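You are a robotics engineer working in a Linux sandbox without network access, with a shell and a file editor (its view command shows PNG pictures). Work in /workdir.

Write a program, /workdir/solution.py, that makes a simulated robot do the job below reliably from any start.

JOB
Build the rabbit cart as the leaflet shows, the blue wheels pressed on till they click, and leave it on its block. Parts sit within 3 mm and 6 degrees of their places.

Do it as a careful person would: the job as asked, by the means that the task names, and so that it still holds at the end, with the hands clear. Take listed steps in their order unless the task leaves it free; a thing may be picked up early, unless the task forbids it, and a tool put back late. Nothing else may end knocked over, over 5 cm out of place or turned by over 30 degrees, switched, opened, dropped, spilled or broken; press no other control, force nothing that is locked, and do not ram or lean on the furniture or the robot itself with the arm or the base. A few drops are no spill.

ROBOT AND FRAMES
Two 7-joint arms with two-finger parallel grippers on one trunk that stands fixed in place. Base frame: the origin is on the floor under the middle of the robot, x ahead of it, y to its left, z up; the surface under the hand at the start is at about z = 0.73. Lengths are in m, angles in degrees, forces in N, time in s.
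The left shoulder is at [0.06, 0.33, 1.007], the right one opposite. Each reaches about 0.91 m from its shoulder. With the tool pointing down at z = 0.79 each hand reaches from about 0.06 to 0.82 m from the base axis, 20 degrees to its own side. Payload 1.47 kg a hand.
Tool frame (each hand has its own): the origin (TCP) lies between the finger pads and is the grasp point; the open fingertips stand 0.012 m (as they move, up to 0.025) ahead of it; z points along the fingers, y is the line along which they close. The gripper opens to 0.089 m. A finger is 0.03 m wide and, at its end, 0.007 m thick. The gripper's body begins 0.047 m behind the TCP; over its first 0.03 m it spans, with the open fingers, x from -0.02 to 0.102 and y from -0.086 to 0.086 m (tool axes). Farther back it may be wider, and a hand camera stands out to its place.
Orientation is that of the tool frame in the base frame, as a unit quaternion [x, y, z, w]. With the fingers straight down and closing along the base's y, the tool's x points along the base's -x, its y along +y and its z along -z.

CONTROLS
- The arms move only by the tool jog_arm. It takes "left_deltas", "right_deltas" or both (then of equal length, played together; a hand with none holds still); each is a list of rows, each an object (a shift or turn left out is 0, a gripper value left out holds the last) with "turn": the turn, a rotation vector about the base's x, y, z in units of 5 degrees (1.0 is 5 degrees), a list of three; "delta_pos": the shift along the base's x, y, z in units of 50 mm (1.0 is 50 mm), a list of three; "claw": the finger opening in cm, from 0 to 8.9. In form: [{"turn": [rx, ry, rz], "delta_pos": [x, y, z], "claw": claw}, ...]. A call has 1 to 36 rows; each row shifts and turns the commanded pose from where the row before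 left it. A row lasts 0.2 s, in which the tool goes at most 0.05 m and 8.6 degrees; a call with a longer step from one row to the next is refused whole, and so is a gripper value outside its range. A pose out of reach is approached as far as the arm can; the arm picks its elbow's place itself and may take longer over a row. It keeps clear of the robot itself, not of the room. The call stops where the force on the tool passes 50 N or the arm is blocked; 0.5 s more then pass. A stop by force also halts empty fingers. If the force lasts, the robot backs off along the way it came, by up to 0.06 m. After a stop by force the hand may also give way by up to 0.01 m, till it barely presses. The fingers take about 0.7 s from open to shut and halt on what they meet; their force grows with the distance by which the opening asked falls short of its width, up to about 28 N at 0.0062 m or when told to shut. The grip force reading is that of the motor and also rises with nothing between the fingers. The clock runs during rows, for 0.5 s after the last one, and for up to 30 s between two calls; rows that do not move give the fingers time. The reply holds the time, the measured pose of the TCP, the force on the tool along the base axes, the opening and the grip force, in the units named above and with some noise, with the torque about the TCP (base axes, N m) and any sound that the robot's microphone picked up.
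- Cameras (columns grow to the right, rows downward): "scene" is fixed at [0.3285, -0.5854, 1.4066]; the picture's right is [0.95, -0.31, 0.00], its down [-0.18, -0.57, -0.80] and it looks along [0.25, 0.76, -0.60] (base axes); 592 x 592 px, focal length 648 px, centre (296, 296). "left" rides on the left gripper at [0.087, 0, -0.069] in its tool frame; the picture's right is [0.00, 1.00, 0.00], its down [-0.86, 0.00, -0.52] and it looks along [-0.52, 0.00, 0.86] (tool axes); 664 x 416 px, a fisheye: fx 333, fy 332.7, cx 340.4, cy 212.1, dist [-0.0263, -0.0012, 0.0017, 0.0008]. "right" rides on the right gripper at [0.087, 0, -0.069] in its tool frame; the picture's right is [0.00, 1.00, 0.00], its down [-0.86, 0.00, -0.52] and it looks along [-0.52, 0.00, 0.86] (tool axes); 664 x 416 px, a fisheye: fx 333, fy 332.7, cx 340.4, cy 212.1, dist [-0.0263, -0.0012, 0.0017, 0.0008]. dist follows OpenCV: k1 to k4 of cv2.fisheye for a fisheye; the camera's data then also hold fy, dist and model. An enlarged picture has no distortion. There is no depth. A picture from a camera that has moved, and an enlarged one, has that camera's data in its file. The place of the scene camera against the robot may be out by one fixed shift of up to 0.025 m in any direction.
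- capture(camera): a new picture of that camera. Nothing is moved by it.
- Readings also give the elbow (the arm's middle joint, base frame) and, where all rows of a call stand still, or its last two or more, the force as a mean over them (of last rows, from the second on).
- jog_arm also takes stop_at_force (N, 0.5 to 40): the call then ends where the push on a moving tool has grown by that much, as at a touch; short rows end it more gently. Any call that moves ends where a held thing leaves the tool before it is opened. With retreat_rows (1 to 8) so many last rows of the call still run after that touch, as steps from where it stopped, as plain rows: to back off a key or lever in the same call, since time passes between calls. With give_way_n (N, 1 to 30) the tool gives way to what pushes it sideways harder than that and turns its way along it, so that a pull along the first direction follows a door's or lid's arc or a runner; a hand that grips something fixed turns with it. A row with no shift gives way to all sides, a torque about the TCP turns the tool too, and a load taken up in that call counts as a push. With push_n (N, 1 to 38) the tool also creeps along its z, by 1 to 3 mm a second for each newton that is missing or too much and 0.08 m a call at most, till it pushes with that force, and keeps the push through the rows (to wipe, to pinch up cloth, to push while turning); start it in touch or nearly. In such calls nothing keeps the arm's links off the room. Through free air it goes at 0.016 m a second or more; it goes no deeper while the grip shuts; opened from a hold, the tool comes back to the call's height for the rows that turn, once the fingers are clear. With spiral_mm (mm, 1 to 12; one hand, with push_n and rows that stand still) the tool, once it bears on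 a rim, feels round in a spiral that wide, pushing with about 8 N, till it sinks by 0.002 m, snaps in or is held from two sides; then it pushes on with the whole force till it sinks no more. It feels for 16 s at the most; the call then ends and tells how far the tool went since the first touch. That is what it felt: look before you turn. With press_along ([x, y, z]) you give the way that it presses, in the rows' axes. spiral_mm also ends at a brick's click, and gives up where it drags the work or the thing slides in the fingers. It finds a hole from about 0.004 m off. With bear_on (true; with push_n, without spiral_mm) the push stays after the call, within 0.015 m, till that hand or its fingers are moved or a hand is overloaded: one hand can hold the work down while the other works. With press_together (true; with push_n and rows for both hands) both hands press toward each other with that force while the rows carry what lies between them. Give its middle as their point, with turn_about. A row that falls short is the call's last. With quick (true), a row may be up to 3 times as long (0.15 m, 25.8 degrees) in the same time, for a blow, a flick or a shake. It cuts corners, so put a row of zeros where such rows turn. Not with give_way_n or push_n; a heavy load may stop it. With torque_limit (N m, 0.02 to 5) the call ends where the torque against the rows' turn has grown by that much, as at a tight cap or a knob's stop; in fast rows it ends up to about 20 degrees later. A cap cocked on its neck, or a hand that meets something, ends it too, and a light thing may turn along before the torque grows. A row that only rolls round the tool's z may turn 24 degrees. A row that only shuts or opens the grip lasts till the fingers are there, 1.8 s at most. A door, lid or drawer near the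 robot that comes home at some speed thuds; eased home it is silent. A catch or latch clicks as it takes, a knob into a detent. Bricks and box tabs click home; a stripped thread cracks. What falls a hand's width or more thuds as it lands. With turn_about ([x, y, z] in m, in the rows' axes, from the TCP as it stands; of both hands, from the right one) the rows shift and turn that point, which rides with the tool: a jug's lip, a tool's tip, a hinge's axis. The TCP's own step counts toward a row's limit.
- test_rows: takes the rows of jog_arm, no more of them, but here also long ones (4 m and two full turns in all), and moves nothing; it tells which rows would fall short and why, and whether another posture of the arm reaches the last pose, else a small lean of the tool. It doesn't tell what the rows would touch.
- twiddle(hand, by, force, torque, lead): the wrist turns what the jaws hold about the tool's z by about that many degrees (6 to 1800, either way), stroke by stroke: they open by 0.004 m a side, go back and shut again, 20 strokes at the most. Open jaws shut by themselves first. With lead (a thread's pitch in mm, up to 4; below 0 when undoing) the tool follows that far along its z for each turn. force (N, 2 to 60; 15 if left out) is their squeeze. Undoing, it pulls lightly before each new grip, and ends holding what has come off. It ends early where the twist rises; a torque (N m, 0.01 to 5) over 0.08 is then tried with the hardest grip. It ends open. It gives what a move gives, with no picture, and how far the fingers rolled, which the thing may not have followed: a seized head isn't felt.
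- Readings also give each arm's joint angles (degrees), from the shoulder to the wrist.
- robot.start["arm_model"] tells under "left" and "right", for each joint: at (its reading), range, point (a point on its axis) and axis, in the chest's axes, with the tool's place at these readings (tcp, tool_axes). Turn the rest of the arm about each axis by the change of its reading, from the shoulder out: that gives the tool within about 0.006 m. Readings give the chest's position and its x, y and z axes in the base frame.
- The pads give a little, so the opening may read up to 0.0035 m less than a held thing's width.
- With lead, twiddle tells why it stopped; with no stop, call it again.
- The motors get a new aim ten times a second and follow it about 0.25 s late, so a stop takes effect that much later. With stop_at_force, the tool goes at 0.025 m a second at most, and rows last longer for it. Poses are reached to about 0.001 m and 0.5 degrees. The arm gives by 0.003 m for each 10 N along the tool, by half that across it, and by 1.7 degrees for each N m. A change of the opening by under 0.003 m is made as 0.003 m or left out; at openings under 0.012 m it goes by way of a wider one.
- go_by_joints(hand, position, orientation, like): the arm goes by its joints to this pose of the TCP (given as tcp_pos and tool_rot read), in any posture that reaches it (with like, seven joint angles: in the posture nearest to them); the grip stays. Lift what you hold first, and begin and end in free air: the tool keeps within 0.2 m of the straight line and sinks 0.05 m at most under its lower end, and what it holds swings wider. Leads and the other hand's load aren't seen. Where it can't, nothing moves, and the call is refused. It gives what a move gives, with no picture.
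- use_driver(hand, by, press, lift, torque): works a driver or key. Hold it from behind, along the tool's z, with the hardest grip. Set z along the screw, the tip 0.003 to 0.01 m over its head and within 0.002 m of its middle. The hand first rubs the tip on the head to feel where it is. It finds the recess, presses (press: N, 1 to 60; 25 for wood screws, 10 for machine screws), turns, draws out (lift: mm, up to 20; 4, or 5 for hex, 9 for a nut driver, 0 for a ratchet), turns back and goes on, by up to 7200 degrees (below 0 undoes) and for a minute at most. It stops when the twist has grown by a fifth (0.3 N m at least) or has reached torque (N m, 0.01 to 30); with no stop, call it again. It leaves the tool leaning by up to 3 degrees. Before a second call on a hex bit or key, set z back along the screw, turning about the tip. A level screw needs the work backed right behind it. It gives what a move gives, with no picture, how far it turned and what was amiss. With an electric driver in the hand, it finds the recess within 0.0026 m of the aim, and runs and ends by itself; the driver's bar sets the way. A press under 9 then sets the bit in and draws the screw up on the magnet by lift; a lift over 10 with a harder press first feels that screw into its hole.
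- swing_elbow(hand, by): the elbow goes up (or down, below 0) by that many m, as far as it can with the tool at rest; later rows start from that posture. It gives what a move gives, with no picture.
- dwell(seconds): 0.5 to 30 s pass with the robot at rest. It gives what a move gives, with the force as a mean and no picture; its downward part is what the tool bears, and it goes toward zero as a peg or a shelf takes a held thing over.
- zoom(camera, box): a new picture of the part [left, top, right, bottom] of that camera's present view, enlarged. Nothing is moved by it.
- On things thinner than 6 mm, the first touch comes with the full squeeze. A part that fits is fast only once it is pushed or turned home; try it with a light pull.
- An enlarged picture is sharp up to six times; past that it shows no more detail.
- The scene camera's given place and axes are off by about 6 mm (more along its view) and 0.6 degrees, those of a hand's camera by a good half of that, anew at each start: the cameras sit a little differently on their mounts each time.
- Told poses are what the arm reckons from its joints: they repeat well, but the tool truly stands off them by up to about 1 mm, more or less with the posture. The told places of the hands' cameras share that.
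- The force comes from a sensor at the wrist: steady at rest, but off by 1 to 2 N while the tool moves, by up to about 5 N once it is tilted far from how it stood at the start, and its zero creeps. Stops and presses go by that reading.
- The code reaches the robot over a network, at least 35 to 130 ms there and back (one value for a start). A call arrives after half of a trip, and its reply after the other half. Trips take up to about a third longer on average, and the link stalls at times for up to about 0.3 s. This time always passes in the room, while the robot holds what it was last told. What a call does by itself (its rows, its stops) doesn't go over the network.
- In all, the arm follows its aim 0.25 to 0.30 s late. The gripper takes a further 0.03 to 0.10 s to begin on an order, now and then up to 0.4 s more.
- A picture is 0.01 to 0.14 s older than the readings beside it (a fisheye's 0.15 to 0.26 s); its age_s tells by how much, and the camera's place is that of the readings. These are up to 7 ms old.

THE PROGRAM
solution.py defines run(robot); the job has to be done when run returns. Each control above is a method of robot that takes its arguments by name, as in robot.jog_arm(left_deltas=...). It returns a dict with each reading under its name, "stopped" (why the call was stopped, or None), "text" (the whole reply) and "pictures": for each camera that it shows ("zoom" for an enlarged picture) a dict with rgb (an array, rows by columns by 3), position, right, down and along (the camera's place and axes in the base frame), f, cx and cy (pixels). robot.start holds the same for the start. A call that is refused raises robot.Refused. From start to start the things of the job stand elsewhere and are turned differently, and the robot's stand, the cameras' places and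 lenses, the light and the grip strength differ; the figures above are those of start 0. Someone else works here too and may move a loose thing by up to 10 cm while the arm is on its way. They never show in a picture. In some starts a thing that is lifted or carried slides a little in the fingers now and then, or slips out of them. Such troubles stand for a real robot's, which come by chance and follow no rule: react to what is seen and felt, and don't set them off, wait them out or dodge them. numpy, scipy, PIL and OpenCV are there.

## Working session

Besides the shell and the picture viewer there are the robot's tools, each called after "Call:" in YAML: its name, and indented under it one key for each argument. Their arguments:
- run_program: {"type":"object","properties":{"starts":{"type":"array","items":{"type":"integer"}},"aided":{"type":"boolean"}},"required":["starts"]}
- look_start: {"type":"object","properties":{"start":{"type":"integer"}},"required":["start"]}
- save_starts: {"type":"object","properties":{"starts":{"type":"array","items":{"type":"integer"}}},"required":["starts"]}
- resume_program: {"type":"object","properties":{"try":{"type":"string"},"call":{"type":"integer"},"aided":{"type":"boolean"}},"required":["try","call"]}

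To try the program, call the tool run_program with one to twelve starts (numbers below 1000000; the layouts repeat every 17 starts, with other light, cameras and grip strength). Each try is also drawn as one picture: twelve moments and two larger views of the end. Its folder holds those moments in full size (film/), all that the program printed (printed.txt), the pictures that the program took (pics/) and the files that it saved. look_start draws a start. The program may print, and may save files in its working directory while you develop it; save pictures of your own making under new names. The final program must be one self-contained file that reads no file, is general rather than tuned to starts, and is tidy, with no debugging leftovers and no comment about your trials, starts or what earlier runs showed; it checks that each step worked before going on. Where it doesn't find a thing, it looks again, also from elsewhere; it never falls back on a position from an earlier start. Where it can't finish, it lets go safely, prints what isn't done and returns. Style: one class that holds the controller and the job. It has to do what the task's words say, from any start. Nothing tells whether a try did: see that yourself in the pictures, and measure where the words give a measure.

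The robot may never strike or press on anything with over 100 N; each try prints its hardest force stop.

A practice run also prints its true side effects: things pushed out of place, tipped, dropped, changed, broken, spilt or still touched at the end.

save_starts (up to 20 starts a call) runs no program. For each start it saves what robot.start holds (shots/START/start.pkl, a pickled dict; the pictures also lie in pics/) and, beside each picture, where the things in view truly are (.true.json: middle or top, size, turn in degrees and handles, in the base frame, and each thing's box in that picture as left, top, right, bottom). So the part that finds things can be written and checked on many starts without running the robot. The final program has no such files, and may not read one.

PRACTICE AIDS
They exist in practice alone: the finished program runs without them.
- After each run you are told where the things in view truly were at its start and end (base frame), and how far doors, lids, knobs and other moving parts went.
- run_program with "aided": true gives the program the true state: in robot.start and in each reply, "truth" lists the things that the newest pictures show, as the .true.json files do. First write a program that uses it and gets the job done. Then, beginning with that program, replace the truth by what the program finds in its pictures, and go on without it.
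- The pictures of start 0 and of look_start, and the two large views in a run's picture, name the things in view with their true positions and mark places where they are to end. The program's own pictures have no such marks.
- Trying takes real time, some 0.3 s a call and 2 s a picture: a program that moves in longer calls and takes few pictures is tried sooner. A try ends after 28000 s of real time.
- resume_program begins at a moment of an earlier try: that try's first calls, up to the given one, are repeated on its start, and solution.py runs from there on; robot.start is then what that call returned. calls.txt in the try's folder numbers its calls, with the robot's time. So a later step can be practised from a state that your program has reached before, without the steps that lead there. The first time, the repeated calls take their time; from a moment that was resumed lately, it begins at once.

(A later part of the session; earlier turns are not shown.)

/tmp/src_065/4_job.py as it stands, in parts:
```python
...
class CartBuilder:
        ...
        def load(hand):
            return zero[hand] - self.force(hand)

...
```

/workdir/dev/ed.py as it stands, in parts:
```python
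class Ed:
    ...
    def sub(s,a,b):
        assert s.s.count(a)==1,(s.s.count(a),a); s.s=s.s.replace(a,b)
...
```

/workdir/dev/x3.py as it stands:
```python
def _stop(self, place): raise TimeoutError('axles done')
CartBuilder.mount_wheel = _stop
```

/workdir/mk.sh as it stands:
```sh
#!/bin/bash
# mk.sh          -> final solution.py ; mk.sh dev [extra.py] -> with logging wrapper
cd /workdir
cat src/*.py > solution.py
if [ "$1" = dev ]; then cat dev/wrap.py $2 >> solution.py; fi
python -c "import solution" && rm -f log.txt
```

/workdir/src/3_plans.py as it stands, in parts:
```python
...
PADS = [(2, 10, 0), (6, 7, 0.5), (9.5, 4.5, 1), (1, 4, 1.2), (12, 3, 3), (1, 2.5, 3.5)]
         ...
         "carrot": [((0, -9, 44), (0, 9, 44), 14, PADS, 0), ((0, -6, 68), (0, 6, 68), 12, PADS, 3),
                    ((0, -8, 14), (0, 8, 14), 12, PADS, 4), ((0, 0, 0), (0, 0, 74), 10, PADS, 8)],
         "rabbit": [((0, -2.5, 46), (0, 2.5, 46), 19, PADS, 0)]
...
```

```bash
cd /workdir; cat dev/drop.py; echo ------; cat dev/drop2.py; echo -----; cat dev/rolled.py; echo -----; cat dev/wrap.py; ls runs | tail -15; sed -n 400,470p runs/066_start239/calls.txt | cut -c1-200
```

```text
# ---- simulated drops
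DROPS = {}; ARM = [None]; SEEN = Counter(); KINDS = [('axle', 'wheel', 'rabbit', 'carrot')]
_insert = CartBuilder.insert
def insert(self, place, hands):
    if not DROPS:
        rng = np.random.default_rng(int(self.robot.start.get('pictures', {}).get('left', {'rgb': np.zeros(1)})['rgb'].sum()))
        for k in KINDS[0]: DROPS[k] = (0 if k == 'rabbit' else int(rng.integers(2)), rng.random())
        L('DROPS', DROPS)
    nth, share = DROPS.get(place.kind, (-1, 0))
    ARM[0] = [share, 0] if SEEN[place.kind] == nth else None
    SEEN[place.kind] += 1
    try: return _insert(self, place, hands)
    finally: ARM[0] = None
CartBuilder.insert = insert
_rows = CartBuilder.rows
def rows(self, hand, waypoints, step, degrees):
    r = _rows(self, hand, waypoints, step, degrees)
    if ARM[0] and self.held and self.held.hand == hand and step < .1:
        share, n = ARM[0]; ARM[0][1] += 1
        if n == (0 if share < .15 else 1):
            k = len(r) - 1 if n == 0 else int((share - .15) / .85 * len(r))
            r += [{}, {}, {}]; r[k] = dict(r[k], claw=(self.held.width + 7) / 10); r[k + 3] = dict(r[k + 3], claw=0)
            L('DROP', self.held.part.kind, k, len(r)); ARM[0] = None
    return r
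CartBuilder.rows = rows
FAILS = Counter()
def guard(name):
    f = getattr(CartBuilder, name)
    def g(self, place):
        FAILS[place.name] += 1
        return f(self, place)
    setattr(CartBuilder, name, g)
guard('fit_part'); guard('mount_wheel')
_undone = CartBuilder.undone
def undone(self):
    u = _undone(self); skip = [p for p in u if FAILS[p.name] >= 4 or p.kind not in KINDS[0] + ('body',)]
    return [p for p in u if not any(p is q for q in skip) and not (p.kind in ('wheel', 'body') and any(q.kind in ('axle', 'wheel') for q in skip))]
CartBuilder.undone = undone
ATTEMPTS = 14; LIMIT[0] = 4500
------
# ---- simulated drops
DROPS = {}; ARM = [None]; SEEN = Counter(); KINDS = [('axle', 'wheel', 'rabbit')]
_insert = CartBuilder.insert
def insert(self, place, hands):
    if not DROPS:
        rng = np.random.default_rng(int(self.robot.start.get('pictures', {}).get('left', {'rgb': np.zeros(1)})['rgb'].sum()))
        for k in ('rabbit',): DROPS[k] = (0 if k == 'rabbit' else int(rng.integers(2)), rng.random())
        L('DROPS', DROPS)
    nth, share = DROPS.get(place.kind, (-1, 0))
    ARM[0] = [share, 0] if SEEN[place.kind] == nth else None
    SEEN[place.kind] += 1
    try: return _insert(self, place, hands)
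    finally: ARM[0] = None
CartBuilder.insert = insert
_rows = CartBuilder.rows
def rows(self, hand, waypoints, step, degrees):
    r = _rows(self, hand, waypoints, step, degrees)
    if ARM[0] and self.held and self.held.hand == hand and step < .1:
        share, n = ARM[0]; ARM[0][1] += 1
        if n == (0 if share < .15 else 1):
            k = len(r) - 1 if n == 0 else int((share - .15) / .85 * len(r))
            r += [{}, {}, {}]; r[k] = dict(r[k], claw=(self.held.width + 7) / 10); r[k + 3] = dict(r[k + 3], claw=0)
            L('DROP', self.held.part.kind, k, len(r)); ARM[0] = None
    return r
CartBuilder.rows = rows
FAILS = Counter()
def guard(name):
    f = getattr(CartBuilder, name)
    def g(self, place):
        FAILS[place.name] += 1
        return f(self, place)
    setattr(CartBuilder, name, g)
guard('fit_part'); guard('mount_wheel')
_undone = CartBuilder.undone
def undone(self):
    u = _undone(self); skip = [p for p in u if FAILS[p.name] >= 4 or p.kind not in KINDS[0] + ('body',)]
    return [p for p in u if not any(p is q for q in skip) and not (p.kind in ('wheel', 'body') and any(q.kind in ('axle', 'wheel') for q in skip))]
CartBuilder.undone = undone
ATTEMPTS = 14; LIMIT[0] = 2600
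-----
# python dev/rolled.py kind N seed [only,indices]  : parts that came to rest against something
__name__='x'
exec(open('/workdir/dev/off.py').read())
import solution
kind=sys.argv[1]; N=int(sys.argv[2]); seed=int(sys.argv[3]); only=[int(i) for i in sys.argv[4].split(',')] if len(sys.argv)>4 else range(N)
LAY=[(.66,.05),(.66,-.1),(.76,0),(.71,.05),(.66,0),(.56,-.05),(.56,-.1),(.61,0),(.61,.05)]
R={'axle':[turn(X,104.5)],'wheel':[turn(X,-90),np.eye(3),turn(X,180)],'carrot':[turn(X,87.5)],'rabbit':[turn(X,90),turn(X,-90)]}
ok=n_=0
for n in only:
    rng=np.random.default_rng([seed,n])
    stage=rng.choice([i for i,p in enumerate(PLACES) if p.kind==kind]); B=LAY[rng.integers(len(LAY))]; b=mock(B,stage); place=PLACES[stage]
    part=b.parts[(1,2,4,3,None,5,7,6)[stage]]; a=middle(part); z=mapped(before(b.seat(place),place,place.stages[0]),SHAPES[kind].centre)
    others=b.things(part)[1:]
    def bad():
        sk=skin_of([part]); return any(touches(i.pieces,i.pose,sk,0.2*MM) for i in others)
    def off():
        sk=skin_of([part]); return abs(sk[:,0]).max()>.17 or abs(sk[:,1]).max()>.29
    while True:
        spot=a+(z-a)*rng.random()+rng.normal(0,.025,3); rot=turn(Z,rng.normal(0,35) if kind in('axle','wheel') else rng.random()*360)@R[kind][rng.integers(len(R[kind]))]
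        part.pose=resting(kind,rot,spot)
        if bad() or off(): continue
        d=unit(np.cross(rot[:,2],Z))*rng.choice([-1,1]) if abs(rot[2,2])<.5 else turn(Z,rng.random()*360)@X
        hit=False
        for k in range(60):
            p=part.pose; part.pose=shifted(p,d*MM)
            if off(): break
            if bad(): part.pose=p; hit=True; break
        if hit: break
    p0=part.pose; c0=middle(part); out=[]; t0=time.time(); b.candidates=lambda pl:[part]
    r=solve(b,place,lambda *a:out.append(' '.join(map(str,a)))); ok+=r is not None; n_+=1
    print(n,B,stage,np.round(c0*1000),np.round(p0[:3,2],1),'OK' if r else 'FAIL',' | '.join(' '.join(o.split()[:8]).replace(kind,'') for o in out),'%.0fs'%(time.time()-t0),flush=True)
print(kind,ok,'/',n_)
-----


# ================= development wrapper (not part of the final program)
import pickle, time, traceback, copy
np.set_printoptions(precision=1, suppress=True, linewidth=220)
LOG = open('log.txt', 'w'); DEPTH = [0]; B = [None]; VIEWS = []
def L(*a): print('%6.1f' % B[0].state['clock'] + ' ' * DEPTH[0], *a, file=LOG, flush=True)
def short(a):
    if isinstance(a, Record): return getattr(a, 'name', None) or getattr(a, 'kind', None) or ('plan %s %s cost %.1f' % (a.part.kind, a.grasp.key, a.cost) + ' pad %s tool %s %s -> %s' % (inverse(a.grasp.pose)[:3, 3] * 1000, a.tool[:3, 3] * 1000, hl(a.tool), hl(a.last)) if hasattr(a, 'grasp') else 'rec')
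    if isinstance(a, np.ndarray) and a.shape == (4, 4): return '%s%s' % (a[:3, 3] * 1000, hl(a))
    if isinstance(a, np.ndarray): return str(a * 1000) if a.ndim == 1 else 'M'
    if isinstance(a, list) and a and isinstance(a[0], Record): return '%dviews' % len(a)
    if isinstance(a, float): return '%.3g' % a
    if isinstance(a, dict): return 'dict'
    return str(a)
def hl(p):
    l, h = heading_of(p, 0); return '(h%.0f l%.0f,%.0f)' % (h, *np.degrees(l[:2]))
def trace(name, after=None, enter=True):
    f = getattr(CartBuilder, name)
    def g(self, *a, **k):
        if enter: L(name, *map(short, a))
        DEPTH[0] += 1; t0 = time.process_time()
        try: r = f(self, *a, **k)
        except RuntimeError as e: L('!!', name, e); raise
        finally: DEPTH[0] -= 1
        if after: L('=' + name, *after(self, r, *a), '%.1fs' % (time.process_time() - t0))
        return r
    setattr(CartBuilder, name, g)
def ps(p): return '%s %s z%s x%s' % (p.kind, p.pose[:3, 3] * 1000, np.degrees(p.pose[:3, 2]), np.degrees(p.pose[:3, 0]) if p.kind not in ROUND else '')
def err(s, h, g): return 'e', (s.tool(h) - g)[:3, 3] * 1000, turn_between(g, s.tool(h)), 'F', s.force(h), 'STOP' if s.state['stopped'] else ''
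for n in 'set_up feel_for_slot fit_part mount_wheel choose pick lift insert let_go set_down put_aside touch_cap park make_safe'.split(): trace(n)
trace('travel', lambda s, r, h, g: (h, short(g), *err(s, h, g)), False)
trace('feel', lambda s, r, h, g, *a: (r, *err(s, h, g)), False)
trace('settle', lambda s, r, h, g, *a: err(s, h, g), False)
trace("claw", lambda s, r, h, *w: (h, w[-1], s.width(h)), False)
for n in ('direct_plan', 'detour_plan'): trace(n, lambda s, r, *a: (r and r.hand, short(r), 'goal', r and ps(thing(r.part.kind, r.goal))), False)
_wo = way_out
def way_out(*a):
    r = _wo(*a)
    if r.any(): L('WAYOUT', r * 1000)
    return r
trace('find_board', lambda s, r, h: (h, r, inverse(s.to_board[h])[:3, 3] * 1000, turn_between(s.to_board[h], np.eye(4))[2].round(2)), False)
trace('calibrate', lambda s, r, h: (h, inverse(s.to_board[h])[:3, 3] * 1000, turn_between(s.to_board[h], np.eye(4))[2].round(2), 'mount', (s.mount[h] @ s.lens[h].camera - s.lens[h].camera)[:3, 3] * 1000), False)
trace('survey', lambda s, r: ['\n        ' + ps(p) for p in s.parts], False)
trace('line_up', lambda s, r, pl, *a: (a[1], {k: round(float(v), 2) for k, v in vars(offset_from(s.held.part, s.target(pl))).items()}), False)
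trace('watch_entry', lambda s, r, pl, h: ({k: round(float(v), 2) for k, v in vars(offset_from(s.held.part, s.target(pl))).items()}, 'grip', s.held.grip[:3, 3] * 1000, np.degrees(s.held.grip[:3, 2]), ps(s.body)), False)
trace('press', lambda s, r, *a: (r,))
trace('check_hold', lambda s, r: (s.held.width,))
_fit = fit_thing; INS = [0]
def fit_thing(item, views, others, reach, *a):
    r = _fit(item, views, others, reach, *a)
    if not INS[0]: L('fit', getattr(item, 'kind', 'fingers'), 'agree %.2f/%d' % r[1:], 'd', (r[0] - item.pose)[:3, 3] * 1000, turn_between(item.pose, r[0]))
    return r
_search = search
def search(kind, views, known, near=None):
    INS[0] = 1; t0 = time.process_time(); r = _search(kind, views, known, near); INS[0] = 0
    L('search', kind, 'near' if near is not None else '', None if r is None else ps(thing(kind, r)), '%.1fs' % (time.process_time() - t0)); return r
_look = CartBuilder.look
def look(self, hand, *a):
    t = self.to_board[hand]; v = _look(self, hand, *a)
    L('look#%d' % len(VIEWS), hand, 'f%d' % v.f, 'located' if v.located else 'UNLOCATED', (self.to_board[hand] - t)[:3, 3] * 1000)
    VIEWS.append(dict(jpg=cv2.imencode('.png', v.raw)[1], f=v.f, middle=v.middle, camera=v.camera, cast=v.cast, hands=[(self.width(h), self.tool(h)) for h in HANDS], things=[(t.kind, t.pose) for t in self.things()], hand=hand))
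    return v
CartBuilder.look = look
_mv = make_view
def make_view(picture, *a):
    v = _mv(picture, *a); v.raw = picture['rgb']; return v
_call = CartBuilder.call; NCALL = [0]
LIMIT = [2400]; T0 = time.time()
def call(self, control, **k):
    if time.time() - T0 > LIMIT[0]: raise TimeoutError('dev limit')
    r = _call(self, control, **k)
    if r.get('heard'): L('HEARD', r['heard'])
    if r['stopped']: L('stopped:', r['stopped'][:90])
    if 'left_deltas' in k and 'right_deltas' in k: L('both', *[x for h in HANDS for x in (self.tool(h)[:3, 3] * 1000, self.force(h))])
    return r
CartBuilder.call = call
_reaches = CartBuilder.reaches
def reaches(self, hand, pose):
    if time.time() - T0 > LIMIT[0]: raise TimeoutError('dev limit')
    f = self.robot.test_rows; got = []
    self.robot = Record(test_rows=lambda **k: (got.append(f(**k)), got[-1])[1], real=self.robot)
    try: r = _reaches(self, hand, pose)
    finally: self.robot = self.robot.real
    if not r: L('unreachable', short(pose))
    return r
CartBuilder.reaches = reaches
_init = CartBuilder.__init__
def init(self, robot): _init(self, robot); B[0] = self
CartBuilder.__init__ = init
STATES = []
def snap(name):
    f = getattr(CartBuilder, name)
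    def g(self, *a):
        d = {k: v for k, v in vars(self).items() if k not in ('robot', 'state', 'fixtures', 'parts', 'body', 'held')}
        d.update(fixtures=[(t.kind, t.pose) for t in self.fixtures], parts=[(t.kind, t.pose) for t in self.parts], state={k: v for k, v in self.state.items() if k not in ('pictures', 'truth')})
        STATES.append((name, self.state['clock'], copy.deepcopy(d))); pickle.dump(STATES, open('states.pkl', 'wb'))
        return f(self, *a)
    setattr(CartBuilder, name, g)
for n in ('survey', 'fit_part', 'mount_wheel'): snap(n)
def restore(run_name, clock):
    d = min(pickle.load(open('/workdir/runs/%s/states.pkl' % run_name, 'rb')), key=lambda s: abs(s[1] - clock))[2]
    def init(self, robot):
        self.failed_picks = []; vars(self).update(d); self.robot = robot; self.held = None; B[0] = self; self.state.update(robot.start)
        self.fixtures = [thing(*t) for t in d['fixtures']]; self.parts = [thing(*t) for t in d['parts']]; self.body = (self.of_kind('body') + [None])[0]
    CartBuilder.__init__ = init; CartBuilder.set_up = lambda self: None
ATTEMPTS = 6
_run = run
def run(robot):
    try: _run(robot)
    except Exception: traceback.print_exc(file=LOG); print(traceback.format_exc()[-600:])
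    finally: pickle.dump(VIEWS, open('views.pkl', 'wb')); LOG.close(); print('clock', B[0].state['clock'], 'cpu %.0f' % time.process_time(), 'wall %.0f' % (time.time() - T0), 'looks', len(VIEWS), 'MB', __import__('resource').getrusage(0).ru_maxrss // 1024)
065_start227
065_start228
065_start229
065_start230
065_start231
066_start232
066_start233
066_start234
066_start235
066_start236
066_start237
066_start238
066_start239
066_start240
066_start241
400 503.1 s jog_arm
401 504.3 s jog_arm
402 504.3 s zoom
403 504.6 s zoom
404 506.5 s jog_arm
405 507.7 s jog_arm
406 508.9 s jog_arm
407 510.1 s jog_arm
408 510.1 s zoom
409 510.5 s zoom
410 512.6 s jog_arm
411 513.8 s jog_arm
412 515.0 s jog_arm
413 515.1 s zoom
414 515.4 s zoom
415 518.2 s jog_arm
416 518.3 s zoom
417 518.5 s zoom
418 520.8 s jog_arm
419 522.8 s jog_arm
420 522.8 s zoom
421 523.2 s zoom
422 524.3 s test_rows
423 524.4 s test_rows
424 524.5 s test_rows
425 524.6 s test_rows
426 524.8 s test_rows
427 526.2 s jog_arm
428 527.2 s jog_arm
429 533.9 s jog_arm
430 535.9 s jog_arm
431 536.0 s zoom
432 537.5 s jog_arm
433 540.8 s jog_arm
434 542.0 s jog_arm
435 543.8 s jog_arm
436 545.6 s jog_arm
437 548.8 s jog_arm
438 550.3 s dwell
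439 553.0 s jog_arm
440 553.9 s go_by_joints
441 557.9 s jog_arm
442 561.3 s jog_arm
443 563.1 s go_by_joints
444 564.3 s jog_arm
445 565.5 s jog_arm
446 565.5 s zoom
447 567.9 s jog_arm
448 568.0 s zoom
449 570.6 s jog_arm
450 571.5 s go_by_joints
451 572.7 s jog_arm
452 572.7 s zoom
453 575.1 s jog_arm
454 575.1 s zoom
455 577.7 s jog_arm
456 578.5 s go_by_joints
457 591.3 s jog_arm
458 591.4 s zoom
459 593.6 s jog_arm
460 593.7 s zoom
461 596.2 s jog_arm
462 597.0 s go_by_joints
463 598.2 s jog_arm
464 598.3 s zoom
465 600.6 s jog_arm
466 600.6 s zoom
467 603.1 s jog_arm
468 604.0 s go_by_joints
469 613.6 s jog_arm
470 613.6 s zoom
```

```bash
cd /workdir; cp solution.py /tmp/solution_066.py; python - <<'E'
exec(open('/workdir/dev/ed.py').read())
with Ed('/workdir/src/3_plans.py') as e:
    e.sub("((0, -8, 14), (0, 8, 14), 12, PADS, 4), ((0, 0, 0), (0, 0, 74), 10, PADS, 8)],", "((0, -8, 14), (0, 8, 14), 12, PADS, 4)],")
E
diff -r src /tmp/src_065; grep -n -i "carrot" src/1_geometry.py | head -20; ./mk.sh dev
```

```text
diff -r src/3_plans.py /tmp/src_065/3_plans.py
25,26c25
<          "carrot": [((0, -9, 44), (0, 9, 44), 14, PADS, 0), ((0, -6, 68), (0, 6, 68), 12, PADS, 3),
<                     ((0, -8, 14), (0, 8, 14), 12, PADS, 4)],
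---
>          "carrot": [((0, -9, 44), (0, 9, 44), 14, PADS, 0), ((0, -6, 68), (0, 6, 68), 12, PADS, 3)],
1:"""Builds the rabbit cart: two axles, two blue wheels, the rabbit and two carrots.
210:    "carrot": shape([lathe("orange", [(0, 1), (8, 7.5), (46.4, 9.15), (52.2, 6.9)]),
216:    "carrot holder": shape([box("grey", (-14.5, 14.5), (-14.5, 14.5), (0, 20))]),
218:MARKS = {"body": "green", "axle": "red", "wheel": "blue", "carrot": "orange", "rabbit": "grey"}
```

Call:
run_program:
  starts: [239]

```text
start 239: the program ran to its end; ended at 460 s after 329 calls; force stops 0; side effects: none; picture: runs/067_start239/film.png
truly, at the start (base frame, m): red wheel axle middle [0.51, 0.105, 0.775], turned 90.0 degrees; wooden carrot middle [0.6, -0.34, 0.787], turned -90.0 degrees; red wheel axle middle [0.51, -0.04, 0.775], turned 90.0 degrees; wooden carrot middle [0.675, -0.34, 0.787], turned -90.0 degrees; rabbit driver middle [0.511, -0.295, 0.796], turned -90.0 degrees; blue wheel middle [0.51, -0.161, 0.775], turned -64.0 degrees; blue wheel middle [0.51, -0.226, 0.775], turned -64.0 degrees; cart body middle [0.66, -0.1, 0.798], turned -90.0 degrees; cart board middle [0.615, -0.1, 0.757], turned -90.0 degrees
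truly, at the end (base frame, m): red wheel axle middle [0.614, -0.099, 0.78], turned -171.0 degrees; wooden carrot middle [0.698, -0.114, 0.833], turned -80.0 degrees; red wheel axle middle [0.705, -0.098, 0.78], turned -178.0 degrees; wooden carrot middle [0.698, -0.084, 0.833], turned -100.0 degrees; rabbit driver middle [0.63, -0.1, 0.846], turned -90.0 degrees; blue wheel middle [0.705, -0.144, 0.78], turned 1.0 degrees; blue wheel middle [0.615, -0.145, 0.78], turned -180.0 degrees; cart body middle [0.66, -0.1, 0.798], turned -89.0 degrees; cart board middle [0.615, -0.1, 0.757], turned -90.0 degrees
The rabbit cart is built.
clock 460.4 cpu 72 wall 621 looks 79 MB 307
```

```bash
cd /workdir; python - <<'E'
import pickle
for s in pickle.load(open('runs/067_start239/states.pkl','rb')): print(s[0], round(s[1],1), [k for k,_ in s[2]['fixtures']].__len__())
E
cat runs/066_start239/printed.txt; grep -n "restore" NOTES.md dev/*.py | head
```

```text
survey 32.3 2
fit_part 46.2 10
fit_part 107.4 10
mount_wheel 143.1 10
mount_wheel 229.0 10
fit_part 308.9 10
fit_part 353.2 10
fit_part 396.3 10
survey 445.9 10
Mishap: the rabbit slipped out of the fingers.
Mishap: the carrot slipped out of the fingers.
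Mishap: the carrot lies where it cannot be gripped.
Mishap: the carrot lies where it cannot be gripped.
Mishap: the carrot lies where it cannot be gripped.
Mishap: the carrot lies where it cannot be gripped.
Not done: the first carrot, the second carrot.
dev/off.py:20:def restored(run,clock):
dev/wrap.py:101:def restore(run_name, clock):
dev/x2.py:1:restore('050_start131', 890.5)
```

```bash
cd /workdir; echo "restore('067_start239', 353.2)" > dev/x3.py; ./mk.sh dev dev/x3.py
```

```text
(no output)
```

Call:
resume_program:
  try: "066_start239"
  call: 444

```text
start 239: the program ran to its end; ended at 744 s after 159 calls; force stops 0; side effects: none; picture: runs/068_start239/film.png
truly, at the start (base frame, m): red wheel axle middle [0.51, 0.105, 0.775], turned 90.0 degrees; wooden carrot middle [0.6, -0.34, 0.787], turned -90.0 degrees; red wheel axle middle [0.51, -0.04, 0.775], turned 90.0 degrees; wooden carrot middle [0.675, -0.34, 0.787], turned -90.0 degrees; rabbit driver middle [0.511, -0.295, 0.796], turned -90.0 degrees; blue wheel middle [0.51, -0.161, 0.775], turned -64.0 degrees; blue wheel middle [0.51, -0.226, 0.775], turned -64.0 degrees; cart body middle [0.66, -0.1, 0.798], turned -90.0 degrees; cart board middle [0.615, -0.1, 0.757], turned -90.0 degrees
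truly, at the end (base frame, m): red wheel axle middle [0.614, -0.098, 0.78], turned -168.0 degrees; wooden carrot middle [0.698, -0.114, 0.833], turned -80.0 degrees; red wheel axle middle [0.705, -0.099, 0.78], turned -175.0 degrees; wooden carrot middle [0.698, -0.084, 0.833], turned 40.0 degrees; rabbit driver middle [0.631, -0.1, 0.846], turned -90.0 degrees; blue wheel middle [0.705, -0.145, 0.78], turned -179.0 degrees; blue wheel middle [0.615, -0.144, 0.78], turned -180.0 degrees; cart body middle [0.66, -0.1, 0.798], turned -90.0 degrees; cart board middle [0.615, -0.1, 0.757], turned -90.0 degrees
The rabbit cart is built.
clock 744.3 cpu 40 wall 803 looks 31 MB 299
```

```bash
cd /workdir; grep -v -E "look#|fit |=settle|=feel" runs/068_start239/log.txt | cut -c1-260 | head -80
```

```text
 564.3 make_safe
 564.3  park left
 564.3  park right
 568.1  park left
 571.1   =travel left [-50. 330. 180.](h-90 l-50,-0) e [-0.7 -0.1  0.8] [ 0.1 -0.2  0.2] F [-0.9  1.   0.2]  0.0s
 575.7  park right
 578.4   =travel right [ -50. -330.  180.](h90 l50,-0) e [-0.2 -0.8  0.1] [0.1 0.3 0.2] F [ 0.3 -1.1  0. ]  0.0s
 579.2  search carrot  carrot [ 118.3 -201.6    8.1] z[-56.6  -8.7   2. ] x 4.6s
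 579.2 =survey 
        body [45.2  0.  -0.1] z[ 0.  -0.  57.3] x[57.3  0.3 -0. ] 
        axle [89.5 45.3 30.2] z[  0.3 -57.3   0. ] x 
        axle [-0.6 45.7 30.2] z[  0.5 -57.3  -0. ] x 
        wheel [ 90.7 -44.7  30.3] z[-1.  57.3  0.4] x 
        wheel [  0.1 -44.4  30.2] z[-0.3 57.3  0.4] x 
        carrot [ -15.2 -239.7   -0.5] z[ 0.2 -0.2 57.3] x 
        rabbit [15.  -0.2 49.8] z[ 0.3  0.3 57.3] x[57.3  0.2 -0.3] 
        carrot [ 118.3 -201.6    8.1] z[-56.6  -8.7   2. ] x 8.8s
 579.2 fit_part the first carrot
 579.2  choose the first carrot
 579.2   =direct_plan None None goal None 0.9s
 579.2   park left
 579.2   park right
 579.2   =detour_plan right plan carrot (2, 1, 90) cost 4.7 pad [20.   0.  17.7] tool [  99.1 -204.6   26.4] (h9 l-0,2) -> (h90 l-0,0) goal carrot [ 80.  -83.    9.1] z[  0.  -57.3   0. ] x 14.0s
 579.2   pick plan carrot (2, 1, 90) cost 4.7 pad [20.   0.  17.7] tool [  99.1 -204.6   26.4] (h9 l-0,2) -> (h90 l-0,0)
 605.3    =claw right 28.0 27.900000000000002 0.0s
 610.3    =travel right [  99.1 -204.6   71.4](h9 l-0,2) e [-0.3 -0.   0.7] [-0.4  0.1  0.1] F [ 0.4 -0.9  0.5]  0.0s
 616.8    =claw right 0 16.7 0.0s
 616.8   lift
 618.6   set_down [ 80.  -83.    9.1](h0 l-90,0)
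 625.6    =travel right [  80.3 -102.5   41.4](h90 l1,0) e [-0.6 -0.4  0.1] [-0.1 -0.2 -0.2] F [ 0.3 -1.   0.6]  0.2s
 628.8     stopped: stopped in row 5 (right hand): the force on the tool changed by as much as was asked; the 
 628.8    let_go
 630.0     =claw right 25.7 25.2 0.0s
 632.0   park right
 635.7    =travel right [ -50. -330.  180.](h90 l50,-0) e [-0.  -0.6  0.6] [0.2 0.1 0.1] F [ 0.1 -1.   0.4]  0.0s
 637.8    =claw right 14 14.3 0.0s
 637.8   =direct_plan right plan carrot (0, 1, 140) cost 7.1 pad [18.8  0.  53.9] tool [  80.2 -136.1   31.5] (h89 l48,-1) -> (h-80 l39,7) goal carrot [83.1 15.2 47.8] z[ 0.  -0.  57.3] x 0.4s
 641.0  =travel left [ 15.2 160.2 110. ](h-90 l-60,-0) e [-0.9  0.5 -0.3] [ 0.1 -0.  -0. ] F [-1.   0.5  0.2]  0.0s
 641.0  pick plan carrot (0, 1, 140) cost 7.1 pad [18.8  0.  53.9] tool [  80.2 -136.1   31.5] (h89 l48,-1) -> (h-80 l39,7)
 642.2   =claw right 32.0 32.300000000000004 0.0s
 645.3   =travel right [  80.2 -136.1   76.5](h89 l48,-1) e [-0.3 -0.4  0.4] [-0.2 -0.3 -0.4] F [ 0.2 -1.   0.4]  0.1s
 651.8   =claw right 0 18.0 0.0s
 651.8  insert the first carrot ('left', 'right')
 651.8   lift
 663.8   =travel right [ 86.5  -4.4 153.6](h-80 l40,7) e [ 0.2 -0.5 -0.7] [-0.1 -0.1 -0.1] F [ 0.4 -1.2  0.1]  0.3s
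 663.8   =watch_entry {'gap': 53.14, 'miss': 0.81, 'angle': 1.09} grip [19.5 -0.1 54.5] [-36.6   0.4 -44.1] body [45.3  0.2 -0.2] z[ 0.  -0.2 57.3] x[57.3  0.3 -0. ] 1.1s
 667.4    =watch_entry {'gap': 28.69, 'miss': 0.9, 'angle': 0.32} grip [17.9 -0.3 55.4] [-36.5   0.4 -44.2] body [45.3  0.1 -0.2] z[ 0.  -0.1 57.3] x[57.3  0.3 -0. ] 0.8s
 667.4   =line_up 28 {'gap': 28.69, 'miss': 0.9, 'angle': 0.32} 0.9s
 670.8   =watch_entry {'gap': 2.35, 'miss': 0.79, 'angle': 0.39} grip [17.7 -0.4 55.3] [-36.7   0.5 -44. ] body [45.1 -0.2 -0.2] z[ 0.   0.1 57.3] x[57.3  0.5 -0. ] 1.1s
 670.8   let_go
 673.2    =claw right 27.0 26.9 0.0s
 675.2 fit_part the second carrot
 675.2  choose the second carrot
 675.2   =direct_plan right plan carrot (0, 1, 220) cost 1.3 pad [-30.3   0.   48.4] tool [ -18.9 -246.7   56. ] (h60 l35,-20) -> (h70 l38,-14) goal carrot [ 83.2 -14.6  47.7] z[ 0.  -0.1 57.3] x 0.5s
 678.5  =travel left [ 15.2 160.2 110. ](h-90 l-60,-0) e [ 0.3  0.5 -0.1] [ 0.1 -0.  -0. ] F [-0.9  0.9 -0.2]  0.0s
 678.5  pick plan carrot (0, 1, 220) cost 1.3 pad [-30.3   0.   48.4] tool [ -18.9 -246.7   56. ] (h60 l35,-20) -> (h70 l38,-14)
 679.7   =claw right 32.0 31.6 0.0s
 687.8   =travel right [ -18.9 -246.7  101. ](h60 l35,-20) e [-0.1 -0.5  0.1] [-0.3  0.  -0.2] F [ 0.3 -1.2  0.6]  0.1s
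 695.9   =claw right 0 17.7 0.0s
 695.9  insert the second carrot ('left', 'right')
 695.9   lift
 703.7   =travel right [ 80.2 -22.2 156.7](h70 l37,-13) e [ 0.6 -0.9  0.1] [0.1 0.3 0. ] F [ 0.2 -1.   0.2]  0.2s
 703.7   =watch_entry {'gap': 54.08, 'miss': 1.39, 'angle': 0.42} grip [-30.2   0.8  49. ] [ 36.7  -0.7 -44. ] body [45.   0.3 -0.1] z[ 0.  -0.1 57.3] x[57.3  0.5 -0. ] 1.0s
 707.3    =watch_entry {'gap': 28.3, 'miss': 1.04, 'angle': 0.26} grip [-29.9   0.7  48.8] [ 36.6  -0.6 -44.1] body [45.   0.2 -0.1] z[ 0.  -0.1 57.3] x[57.3  0.5 -0. ] 1.1s
 712.1    =watch_entry {'gap': 28.05, 'miss': 0.45, 'angle': 0.59} grip [-29.6   0.6  48.6] [ 36.4  -0.5 -44.3] body [45.   0.3 -0. ] z[-0.  -0.1 57.3] x[57.3  0.5  0. ] 0.8s
 712.1   =line_up 28 {'gap': 28.05, 'miss': 0.45, 'angle': 0.59} 1.9s
 715.4   =watch_entry {'gap': 1.51, 'miss': 0.29, 'angle': 0.58} grip [-29.7   0.7  48.7] [ 36.4  -0.5 -44.2] body [45.1  0.2 -0. ] z[-0.  -0.  57.3] x[57.3  0.5  0. ] 1.0s
 715.4   let_go
 717.7    =claw right 26.7 25.8 0.0s
 719.9 make_safe
 719.9  park left
 723.5   =travel left [-50. 330. 180.](h-90 l-50,-0) e [0.1 0.  0.5] [-0.1 -0.2  0.1] F [-1.1  0.5  0.2]  0.0s
 724.4  park right
 728.0   =travel right [ -50. -330.  180.](h90 l50,-0) e [-0.4  0.4  0.1] [ 0.1 -0.  -0.2] F [ 0.1 -0.7  0.7]  0.1s
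 730.1   =claw right 14 14.3 0.0s
 733.8  park left
 736.5   =travel left [-50. 330. 180.](h-90 l-50,-0) e [-0.2 -0.2  0.4] [-0.1  0.  -0.2] F [-0.9  0.8  0. ]  0.0s
 740.9  park right
 743.5   =travel right [ -50. -330.  180.](h90 l50,-0) e [ 0.2 -0.5  0.5] [-0.2 -0.3 -0.1] F [ 0.4 -1.1  0.6]  0.0s
 744.3 =survey 
```

View /workdir/runs/068_start239/film.png

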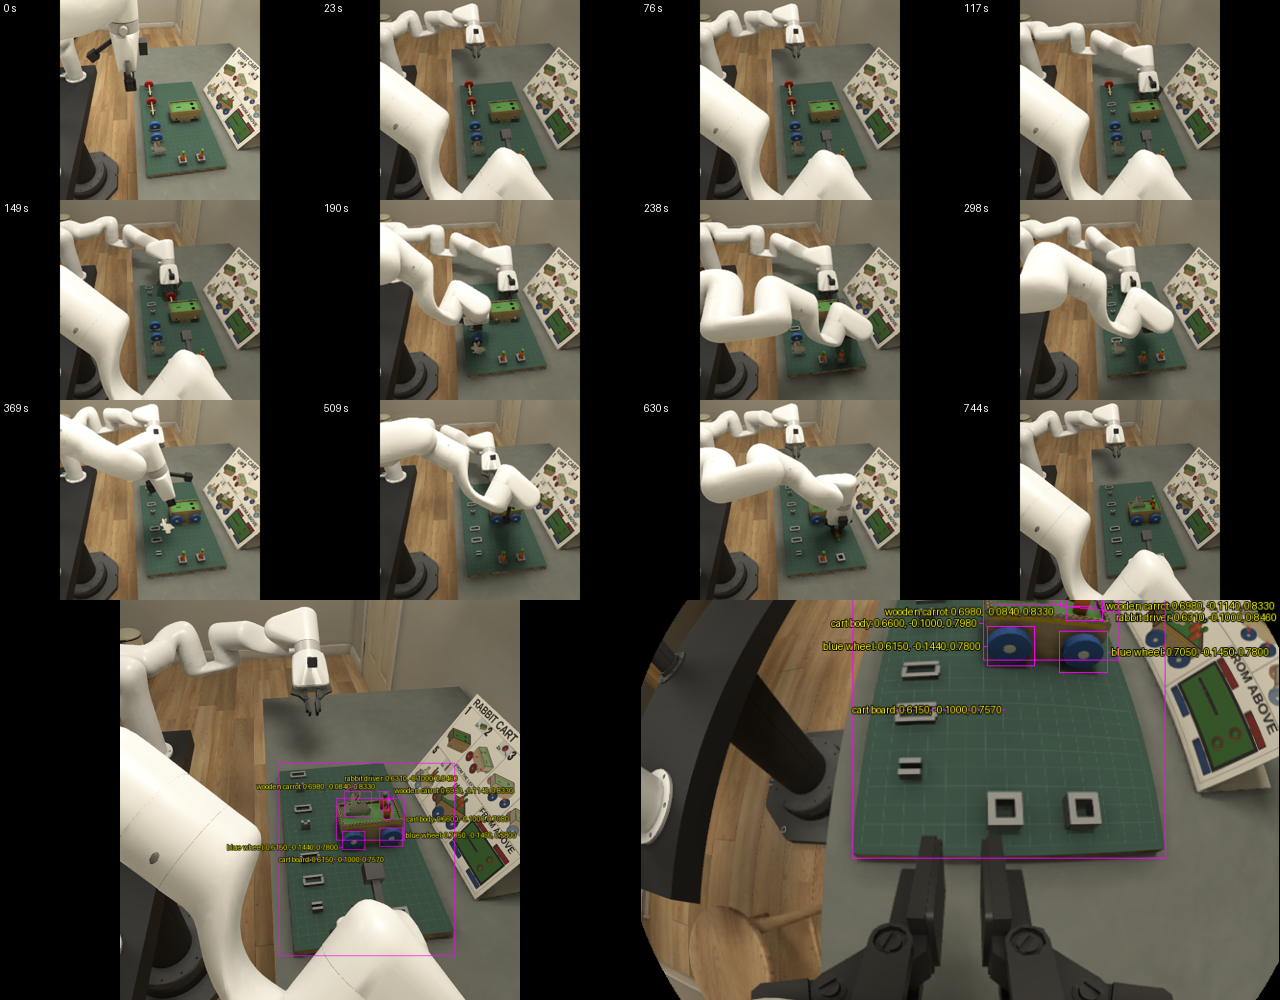

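```bash
cd /workdir; ./mk.sh; rm -rf /tmp/src_069; cp -r src /tmp/src_069; md5sum solution.py; diff solution.py /tmp/solution_066.py; tail -12 solution.py
```

```text
ec750e2924f71261e49592e97faa1f6f  solution.py
633,634c633
<          "carrot": [((0, -9, 44), (0, 9, 44), 14, PADS, 0), ((0, -6, 68), (0, 6, 68), 12, PADS, 3),
<                     ((0, -8, 14), (0, 8, 14), 12, PADS, 4)],
---
>          "carrot": [((0, -9, 44), (0, 9, 44), 14, PADS, 0), ((0, -6, 68), (0, 6, 68), 12, PADS, 3)],
                    break
        self.make_safe()


def run(robot):
    builder = CartBuilder(robot)
    try:
        builder.build()
    except (RuntimeError, robot.Refused) as trouble:
        print(f"Stopped: {trouble}.")
    missing = [place.name for place in builder.undone()]
    print("Not done: " + ", ".join(missing) + "." if missing else "The rabbit cart is built.")
```

Call:
run_program:
  starts: [242,243,244,245,246,247,248,249,250,251]

```text
start 242: the program ran to its end; ended at 493 s after 338 calls; force stops 0; side effects: none; picture: runs/069_start242/film.png
truly, at the start (base frame, m): red wheel axle middle [0.56, 0.255, 0.775], turned 90.0 degrees; wooden carrot middle [0.65, -0.19, 0.787], turned -90.0 degrees; red wheel axle middle [0.56, 0.11, 0.775], turned 90.0 degrees; wooden carrot middle [0.725, -0.19, 0.787], turned -90.0 degrees; rabbit driver middle [0.561, -0.145, 0.796], turned -90.0 degrees; blue wheel middle [0.56, -0.011, 0.775], turned -64.0 degrees; blue wheel middle [0.56, -0.076, 0.775], turned -64.0 degrees; cart body middle [0.71, 0.05, 0.798], turned -90.0 degrees; cart board middle [0.665, 0.05, 0.757], turned -90.0 degrees
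truly, at the end (base frame, m): red wheel axle middle [0.664, 0.052, 0.78], turned -161.0 degrees; wooden carrot middle [0.748, 0.035, 0.833], turned -80.0 degrees; red wheel axle middle [0.754, 0.052, 0.78], turned -167.0 degrees; wooden carrot middle [0.747, 0.066, 0.833], turned -100.0 degrees; rabbit driver middle [0.68, 0.05, 0.846], turned -89.0 degrees; blue wheel middle [0.755, 0.006, 0.78], turned 1.0 degrees; blue wheel middle [0.665, 0.006, 0.78], turned 1.0 degrees; cart body middle [0.71, 0.05, 0.798], turned -89.0 degrees; cart board middle [0.665, 0.05, 0.757], turned -90.0 degrees
The rabbit cart is built.

start 243: the program ran to its end; ended at 463 s after 328 calls; force stops 0; side effects: none; picture: runs/069_start243/film.png
truly, at the start (base frame, m): red wheel axle middle [0.51, 0.205, 0.775], turned 90.0 degrees; wooden carrot middle [0.6, -0.24, 0.787], turned -90.0 degrees; red wheel axle middle [0.51, 0.06, 0.775], turned 90.0 degrees; wooden carrot middle [0.675, -0.24, 0.787], turned -90.0 degrees; rabbit driver middle [0.511, -0.195, 0.796], turned -90.0 degrees; blue wheel middle [0.51, -0.061, 0.775], turned -64.0 degrees; blue wheel middle [0.51, -0.126, 0.775], turned -64.0 degrees; cart body middle [0.66, 0.0, 0.798], turned -90.0 degrees; cart board middle [0.615, 0.0, 0.757], turned -90.0 degrees
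truly, at the end (base frame, m): red wheel axle middle [0.614, 0.001, 0.78], turned -179.0 degrees; wooden carrot middle [0.697, -0.014, 0.833], turned -90.0 degrees; red wheel axle middle [0.705, 0.002, 0.78], turned -173.0 degrees; wooden carrot middle [0.698, 0.016, 0.833], turned -90.0 degrees; rabbit driver middle [0.63, 0.0, 0.846], turned -89.0 degrees; blue wheel middle [0.705, -0.044, 0.78], turned -180.0 degrees; blue wheel middle [0.614, -0.045, 0.78], turned 178.0 degrees; cart body middle [0.66, 0.001, 0.798], turned -90.0 degrees; cart board middle [0.615, 0.0, 0.757], turned -90.0 degrees
The rabbit cart is built.

start 244: the program ran to its end; ended at 497 s after 361 calls; force stops 0; side effects: none; picture: runs/069_start244/film.png
truly, at the start (base frame, m): red wheel axle middle [0.61, 0.205, 0.775], turned 90.0 degrees; wooden carrot middle [0.7, -0.24, 0.787], turned -90.0 degrees; red wheel axle middle [0.61, 0.06, 0.775], turned 90.0 degrees; wooden carrot middle [0.775, -0.24, 0.787], turned -90.0 degrees; rabbit driver middle [0.611, -0.195, 0.796], turned -90.0 degrees; blue wheel middle [0.61, -0.061, 0.775], turned -64.0 degrees; blue wheel middle [0.61, -0.126, 0.775], turned -64.0 degrees
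truly, at the end (base frame, m): red wheel axle middle [0.714, 0.001, 0.78], turned -173.0 degrees; wooden carrot middle [0.797, -0.014, 0.833], turned -80.0 degrees; red wheel axle middle [0.804, 0.003, 0.78], turned 1.0 degrees; wooden carrot middle [0.797, 0.016, 0.833], turned -110.0 degrees; rabbit driver middle [0.73, 0.0, 0.846], turned -89.0 degrees; blue wheel middle [0.805, -0.043, 0.78], turned 1.0 degrees; blue wheel middle [0.714, -0.045, 0.78], turned -180.0 degrees; cart body middle [0.759, 0.0, 0.798], turned -89.0 degrees; cart board middle [0.715, 0.0, 0.757], turned -90.0 degrees
The rabbit cart is built.

start 245: the program ran to its end; ended at 503 s after 321 calls; force stops 1, the hardest at 52 N; side effects: none; picture: runs/069_start245/film.png
truly, at the start (base frame, m): red wheel axle middle [0.51, 0.155, 0.775], turned 90.0 degrees; wooden carrot middle [0.6, -0.29, 0.787], turned -90.0 degrees; red wheel axle middle [0.51, 0.01, 0.775], turned 90.0 degrees; wooden carrot middle [0.675, -0.29, 0.787], turned -90.0 degrees; rabbit driver middle [0.511, -0.245, 0.796], turned -90.0 degrees; blue wheel middle [0.51, -0.111, 0.775], turned -64.0 degrees; blue wheel middle [0.51, -0.176, 0.775], turned -64.0 degrees; cart body middle [0.66, -0.05, 0.798], turned -90.0 degrees; cart board middle [0.615, -0.05, 0.757], turned -90.0 degrees
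truly, at the end (base frame, m): red wheel axle middle [0.6, -0.202, 0.776], turned -179.0 degrees; wooden carrot middle [0.6, -0.29, 0.787], turned -90.0 degrees; red wheel axle middle [0.69, -0.201, 0.775], turned -179.0 degrees; wooden carrot middle [0.675, -0.29, 0.787], turned -90.0 degrees; rabbit driver middle [0.491, -0.207, 0.772], turned -83.0 degrees; blue wheel middle [0.69, -0.247, 0.775], turned -179.0 degrees; blue wheel middle [0.6, -0.248, 0.776], turned -179.0 degrees; cart body middle [0.645, -0.201, 0.792], turned -89.0 degrees; cart board middle [0.615, -0.05, 0.757], turned -90.0 degrees
Mishap: the body is not where it was expected.
Mishap: the body is not on its block.
Mishap: the body is not on its block.
Mishap: the body is not on its block.
Mishap: the body is not on its block.
Not done: the cart in the middle of its block, the rabbit, the first carrot, the second carrot.

start 246: the program ran to its end; ended at 494 s after 333 calls; force stops 0; side effects: none; picture: runs/069_start246/film.png
truly, at the start (base frame, m): red wheel axle middle [0.41, 0.155, 0.775], turned 90.0 degrees; wooden carrot middle [0.5, -0.29, 0.787], turned -90.0 degrees; red wheel axle middle [0.41, 0.01, 0.775], turned 90.0 degrees; wooden carrot middle [0.575, -0.29, 0.787], turned -90.0 degrees; rabbit driver middle [0.411, -0.245, 0.796], turned -90.0 degrees; blue wheel middle [0.41, -0.111, 0.775], turned -64.0 degrees; blue wheel middle [0.41, -0.176, 0.775], turned -64.0 degrees; cart body middle [0.56, -0.05, 0.798], turned -90.0 degrees; cart board middle [0.515, -0.05, 0.757], turned -90.0 degrees
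truly, at the end (base frame, m): red wheel axle middle [0.516, -0.048, 0.78], turned -171.0 degrees; wooden carrot middle [0.599, -0.065, 0.833], turned -90.0 degrees; red wheel axle middle [0.605, -0.049, 0.78], turned -173.0 degrees; wooden carrot middle [0.598, -0.036, 0.833], turned -100.0 degrees; rabbit driver middle [0.532, -0.051, 0.846], turned -90.0 degrees; blue wheel middle [0.605, -0.095, 0.78], turned 179.0 degrees; blue wheel middle [0.516, -0.094, 0.78], turned 0.0 degrees; cart body middle [0.561, -0.05, 0.798], turned -90.0 degrees; cart board middle [0.515, -0.05, 0.757], turned -90.0 degrees
The rabbit cart is built.

start 247: the program ran to its end; ended at 585 s after 401 calls; force stops 0; side effects: none; picture: runs/069_start247/film.png
truly, at the start (base frame, m): red wheel axle middle [0.41, 0.205, 0.775], turned 90.0 degrees; wooden carrot middle [0.5, -0.24, 0.787], turned -90.0 degrees; red wheel axle middle [0.41, 0.06, 0.775], turned 90.0 degrees; wooden carrot middle [0.575, -0.24, 0.787], turned -90.0 degrees; rabbit driver middle [0.411, -0.195, 0.796], turned -90.0 degrees; blue wheel middle [0.41, -0.061, 0.775], turned -64.0 degrees; blue wheel middle [0.41, -0.126, 0.775], turned -64.0 degrees; cart body middle [0.56, 0.0, 0.798], turned -90.0 degrees; cart board middle [0.515, 0.0, 0.757], turned -90.0 degrees
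truly, at the end (base frame, m): red wheel axle middle [0.516, 0.001, 0.78], turned -173.0 degrees; wooden carrot middle [0.599, -0.015, 0.833], turned -70.0 degrees; red wheel axle middle [0.606, 0.002, 0.78], turned -174.0 degrees; wooden carrot middle [0.599, 0.015, 0.833], turned -100.0 degrees; rabbit driver middle [0.532, 0.0, 0.846], turned -90.0 degrees; blue wheel middle [0.607, -0.044, 0.78], turned 1.0 degrees; blue wheel middle [0.517, -0.045, 0.78], turned 0.0 degrees; cart body middle [0.561, 0.0, 0.798], turned -90.0 degrees; cart board middle [0.515, 0.0, 0.757], turned -90.0 degrees
Mishap: the wheel has slid too far in the fingers.
The rabbit cart is built.

start 248: the program ran to its end; ended at 544 s after 381 calls; force stops 0; side effects: none; picture: runs/069_start248/film.png
truly, at the start (base frame, m): red wheel axle middle [0.41, 0.105, 0.775], turned 90.0 degrees; wooden carrot middle [0.5, -0.34, 0.787], turned -90.0 degrees; red wheel axle middle [0.41, -0.04, 0.775], turned 90.0 degrees; wooden carrot middle [0.575, -0.34, 0.787], turned -90.0 degrees; rabbit driver middle [0.411, -0.295, 0.796], turned -90.0 degrees; blue wheel middle [0.41, -0.161, 0.775], turned -64.0 degrees; blue wheel middle [0.41, -0.226, 0.775], turned -64.0 degrees; cart body middle [0.56, -0.1, 0.798], turned -90.0 degrees; cart board middle [0.515, -0.1, 0.757], turned -90.0 degrees
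truly, at the end (base frame, m): red wheel axle middle [0.516, -0.098, 0.78], turned -174.0 degrees; wooden carrot middle [0.599, -0.114, 0.833], turned -90.0 degrees; red wheel axle middle [0.606, -0.098, 0.78], turned -176.0 degrees; wooden carrot middle [0.599, -0.084, 0.833], turned -100.0 degrees; rabbit driver middle [0.532, -0.1, 0.846], turned -89.0 degrees; blue wheel middle [0.607, -0.144, 0.78], turned 1.0 degrees; blue wheel middle [0.516, -0.144, 0.78], turned 179.0 degrees; cart body middle [0.561, -0.099, 0.798], turned -90.0 degrees; cart board middle [0.515, -0.1, 0.757], turned -90.0 degrees; cart leaflet middle [0.839, 0.002, 0.863], turned -80.0 degrees
Mishap: the wheel has slid too far in the fingers.
The rabbit cart is built.

start 249: the program ran to its end; ended at 474 s after 321 calls; force stops 0; side effects: none; picture: runs/069_start249/film.png
truly, at the start (base frame, m): red wheel axle middle [0.41, 0.155, 0.775], turned 90.0 degrees; wooden carrot middle [0.5, -0.29, 0.787], turned -90.0 degrees; red wheel axle middle [0.41, 0.01, 0.775], turned 90.0 degrees; wooden carrot middle [0.575, -0.29, 0.787], turned -90.0 degrees; rabbit driver middle [0.411, -0.245, 0.796], turned -90.0 degrees; blue wheel middle [0.41, -0.111, 0.775], turned -64.0 degrees; blue wheel middle [0.41, -0.176, 0.775], turned -64.0 degrees; cart body middle [0.56, -0.05, 0.798], turned -90.0 degrees; cart board middle [0.515, -0.05, 0.757], turned -90.0 degrees
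truly, at the end (base frame, m): red wheel axle middle [0.515, -0.048, 0.78], turned -170.0 degrees; wooden carrot middle [0.598, -0.065, 0.833], turned -90.0 degrees; red wheel axle middle [0.605, -0.049, 0.78], turned -173.0 degrees; wooden carrot middle [0.599, -0.035, 0.833], turned -90.0 degrees; rabbit driver middle [0.531, -0.05, 0.846], turned -90.0 degrees; blue wheel middle [0.605, -0.095, 0.78], turned -180.0 degrees; blue wheel middle [0.515, -0.094, 0.78], turned 0.0 degrees; cart body middle [0.56, -0.05, 0.798], turned -90.0 degrees; cart board middle [0.515, -0.05, 0.757], turned -90.0 degrees
The rabbit cart is built.

start 250: the program ran to its end; ended at 506 s after 353 calls; force stops 0; side effects: none; picture: runs/069_start250/film.png
truly, at the start (base frame, m): red wheel axle middle [0.51, 0.255, 0.775], turned 90.0 degrees; wooden carrot middle [0.6, -0.19, 0.787], turned -90.0 degrees; red wheel axle middle [0.51, 0.11, 0.775], turned 90.0 degrees; wooden carrot middle [0.675, -0.19, 0.787], turned -90.0 degrees; rabbit driver middle [0.511, -0.145, 0.796], turned -90.0 degrees; blue wheel middle [0.51, -0.011, 0.775], turned -64.0 degrees; blue wheel middle [0.51, -0.076, 0.775], turned -64.0 degrees; cart body middle [0.66, 0.05, 0.798], turned -90.0 degrees; cart board middle [0.615, 0.05, 0.757], turned -90.0 degrees
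truly, at the end (base frame, m): red wheel axle middle [0.615, 0.052, 0.78], turned -161.0 degrees; wooden carrot middle [0.697, 0.035, 0.833], turned -80.0 degrees; red wheel axle middle [0.704, 0.052, 0.78], turned -168.0 degrees; wooden carrot middle [0.697, 0.065, 0.833], turned -100.0 degrees; rabbit driver middle [0.63, 0.05, 0.846], turned -89.0 degrees; blue wheel middle [0.704, 0.006, 0.78], turned -179.0 degrees; blue wheel middle [0.615, 0.006, 0.78], turned 180.0 degrees; cart body middle [0.659, 0.05, 0.798], turned -89.0 degrees; cart board middle [0.615, 0.05, 0.757], turned -90.0 degrees; cart leaflet middle [0.926, 0.131, 0.863], turned -97.0 degrees
The rabbit cart is built.

start 251: the program ran to its end; ended at 532 s after 350 calls; force stops 0; side effects: none; picture: runs/069_start251/film.png
truly, at the start (base frame, m): red wheel axle middle [0.46, 0.205, 0.775], turned 90.0 degrees; wooden carrot middle [0.55, -0.24, 0.787], turned -90.0 degrees; red wheel axle middle [0.46, 0.06, 0.775], turned 90.0 degrees; wooden carrot middle [0.625, -0.24, 0.787], turned -90.0 degrees; rabbit driver middle [0.461, -0.195, 0.796], turned -90.0 degrees; blue wheel middle [0.46, -0.061, 0.775], turned -64.0 degrees; blue wheel middle [0.46, -0.126, 0.775], turned -64.0 degrees; cart body middle [0.61, 0.0, 0.798], turned -90.0 degrees; cart board middle [0.565, 0.0, 0.757], turned -90.0 degrees
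truly, at the end (base frame, m): red wheel axle middle [0.565, 0.001, 0.78], turned -176.0 degrees; wooden carrot middle [0.649, 0.015, 0.833], turned -90.0 degrees; red wheel axle middle [0.656, 0.0, 0.78], turned 177.0 degrees; wooden carrot middle [0.648, -0.015, 0.833], turned -80.0 degrees; rabbit driver middle [0.582, 0.0, 0.846], turned -90.0 degrees; blue wheel middle [0.656, -0.046, 0.78], turned 0.0 degrees; blue wheel middle [0.566, -0.045, 0.78], turned 1.0 degrees; cart body middle [0.611, 0.0, 0.798], turned -90.0 degrees; cart board middle [0.565, 0.0, 0.757], turned -90.0 degrees
The rabbit cart is built.
```

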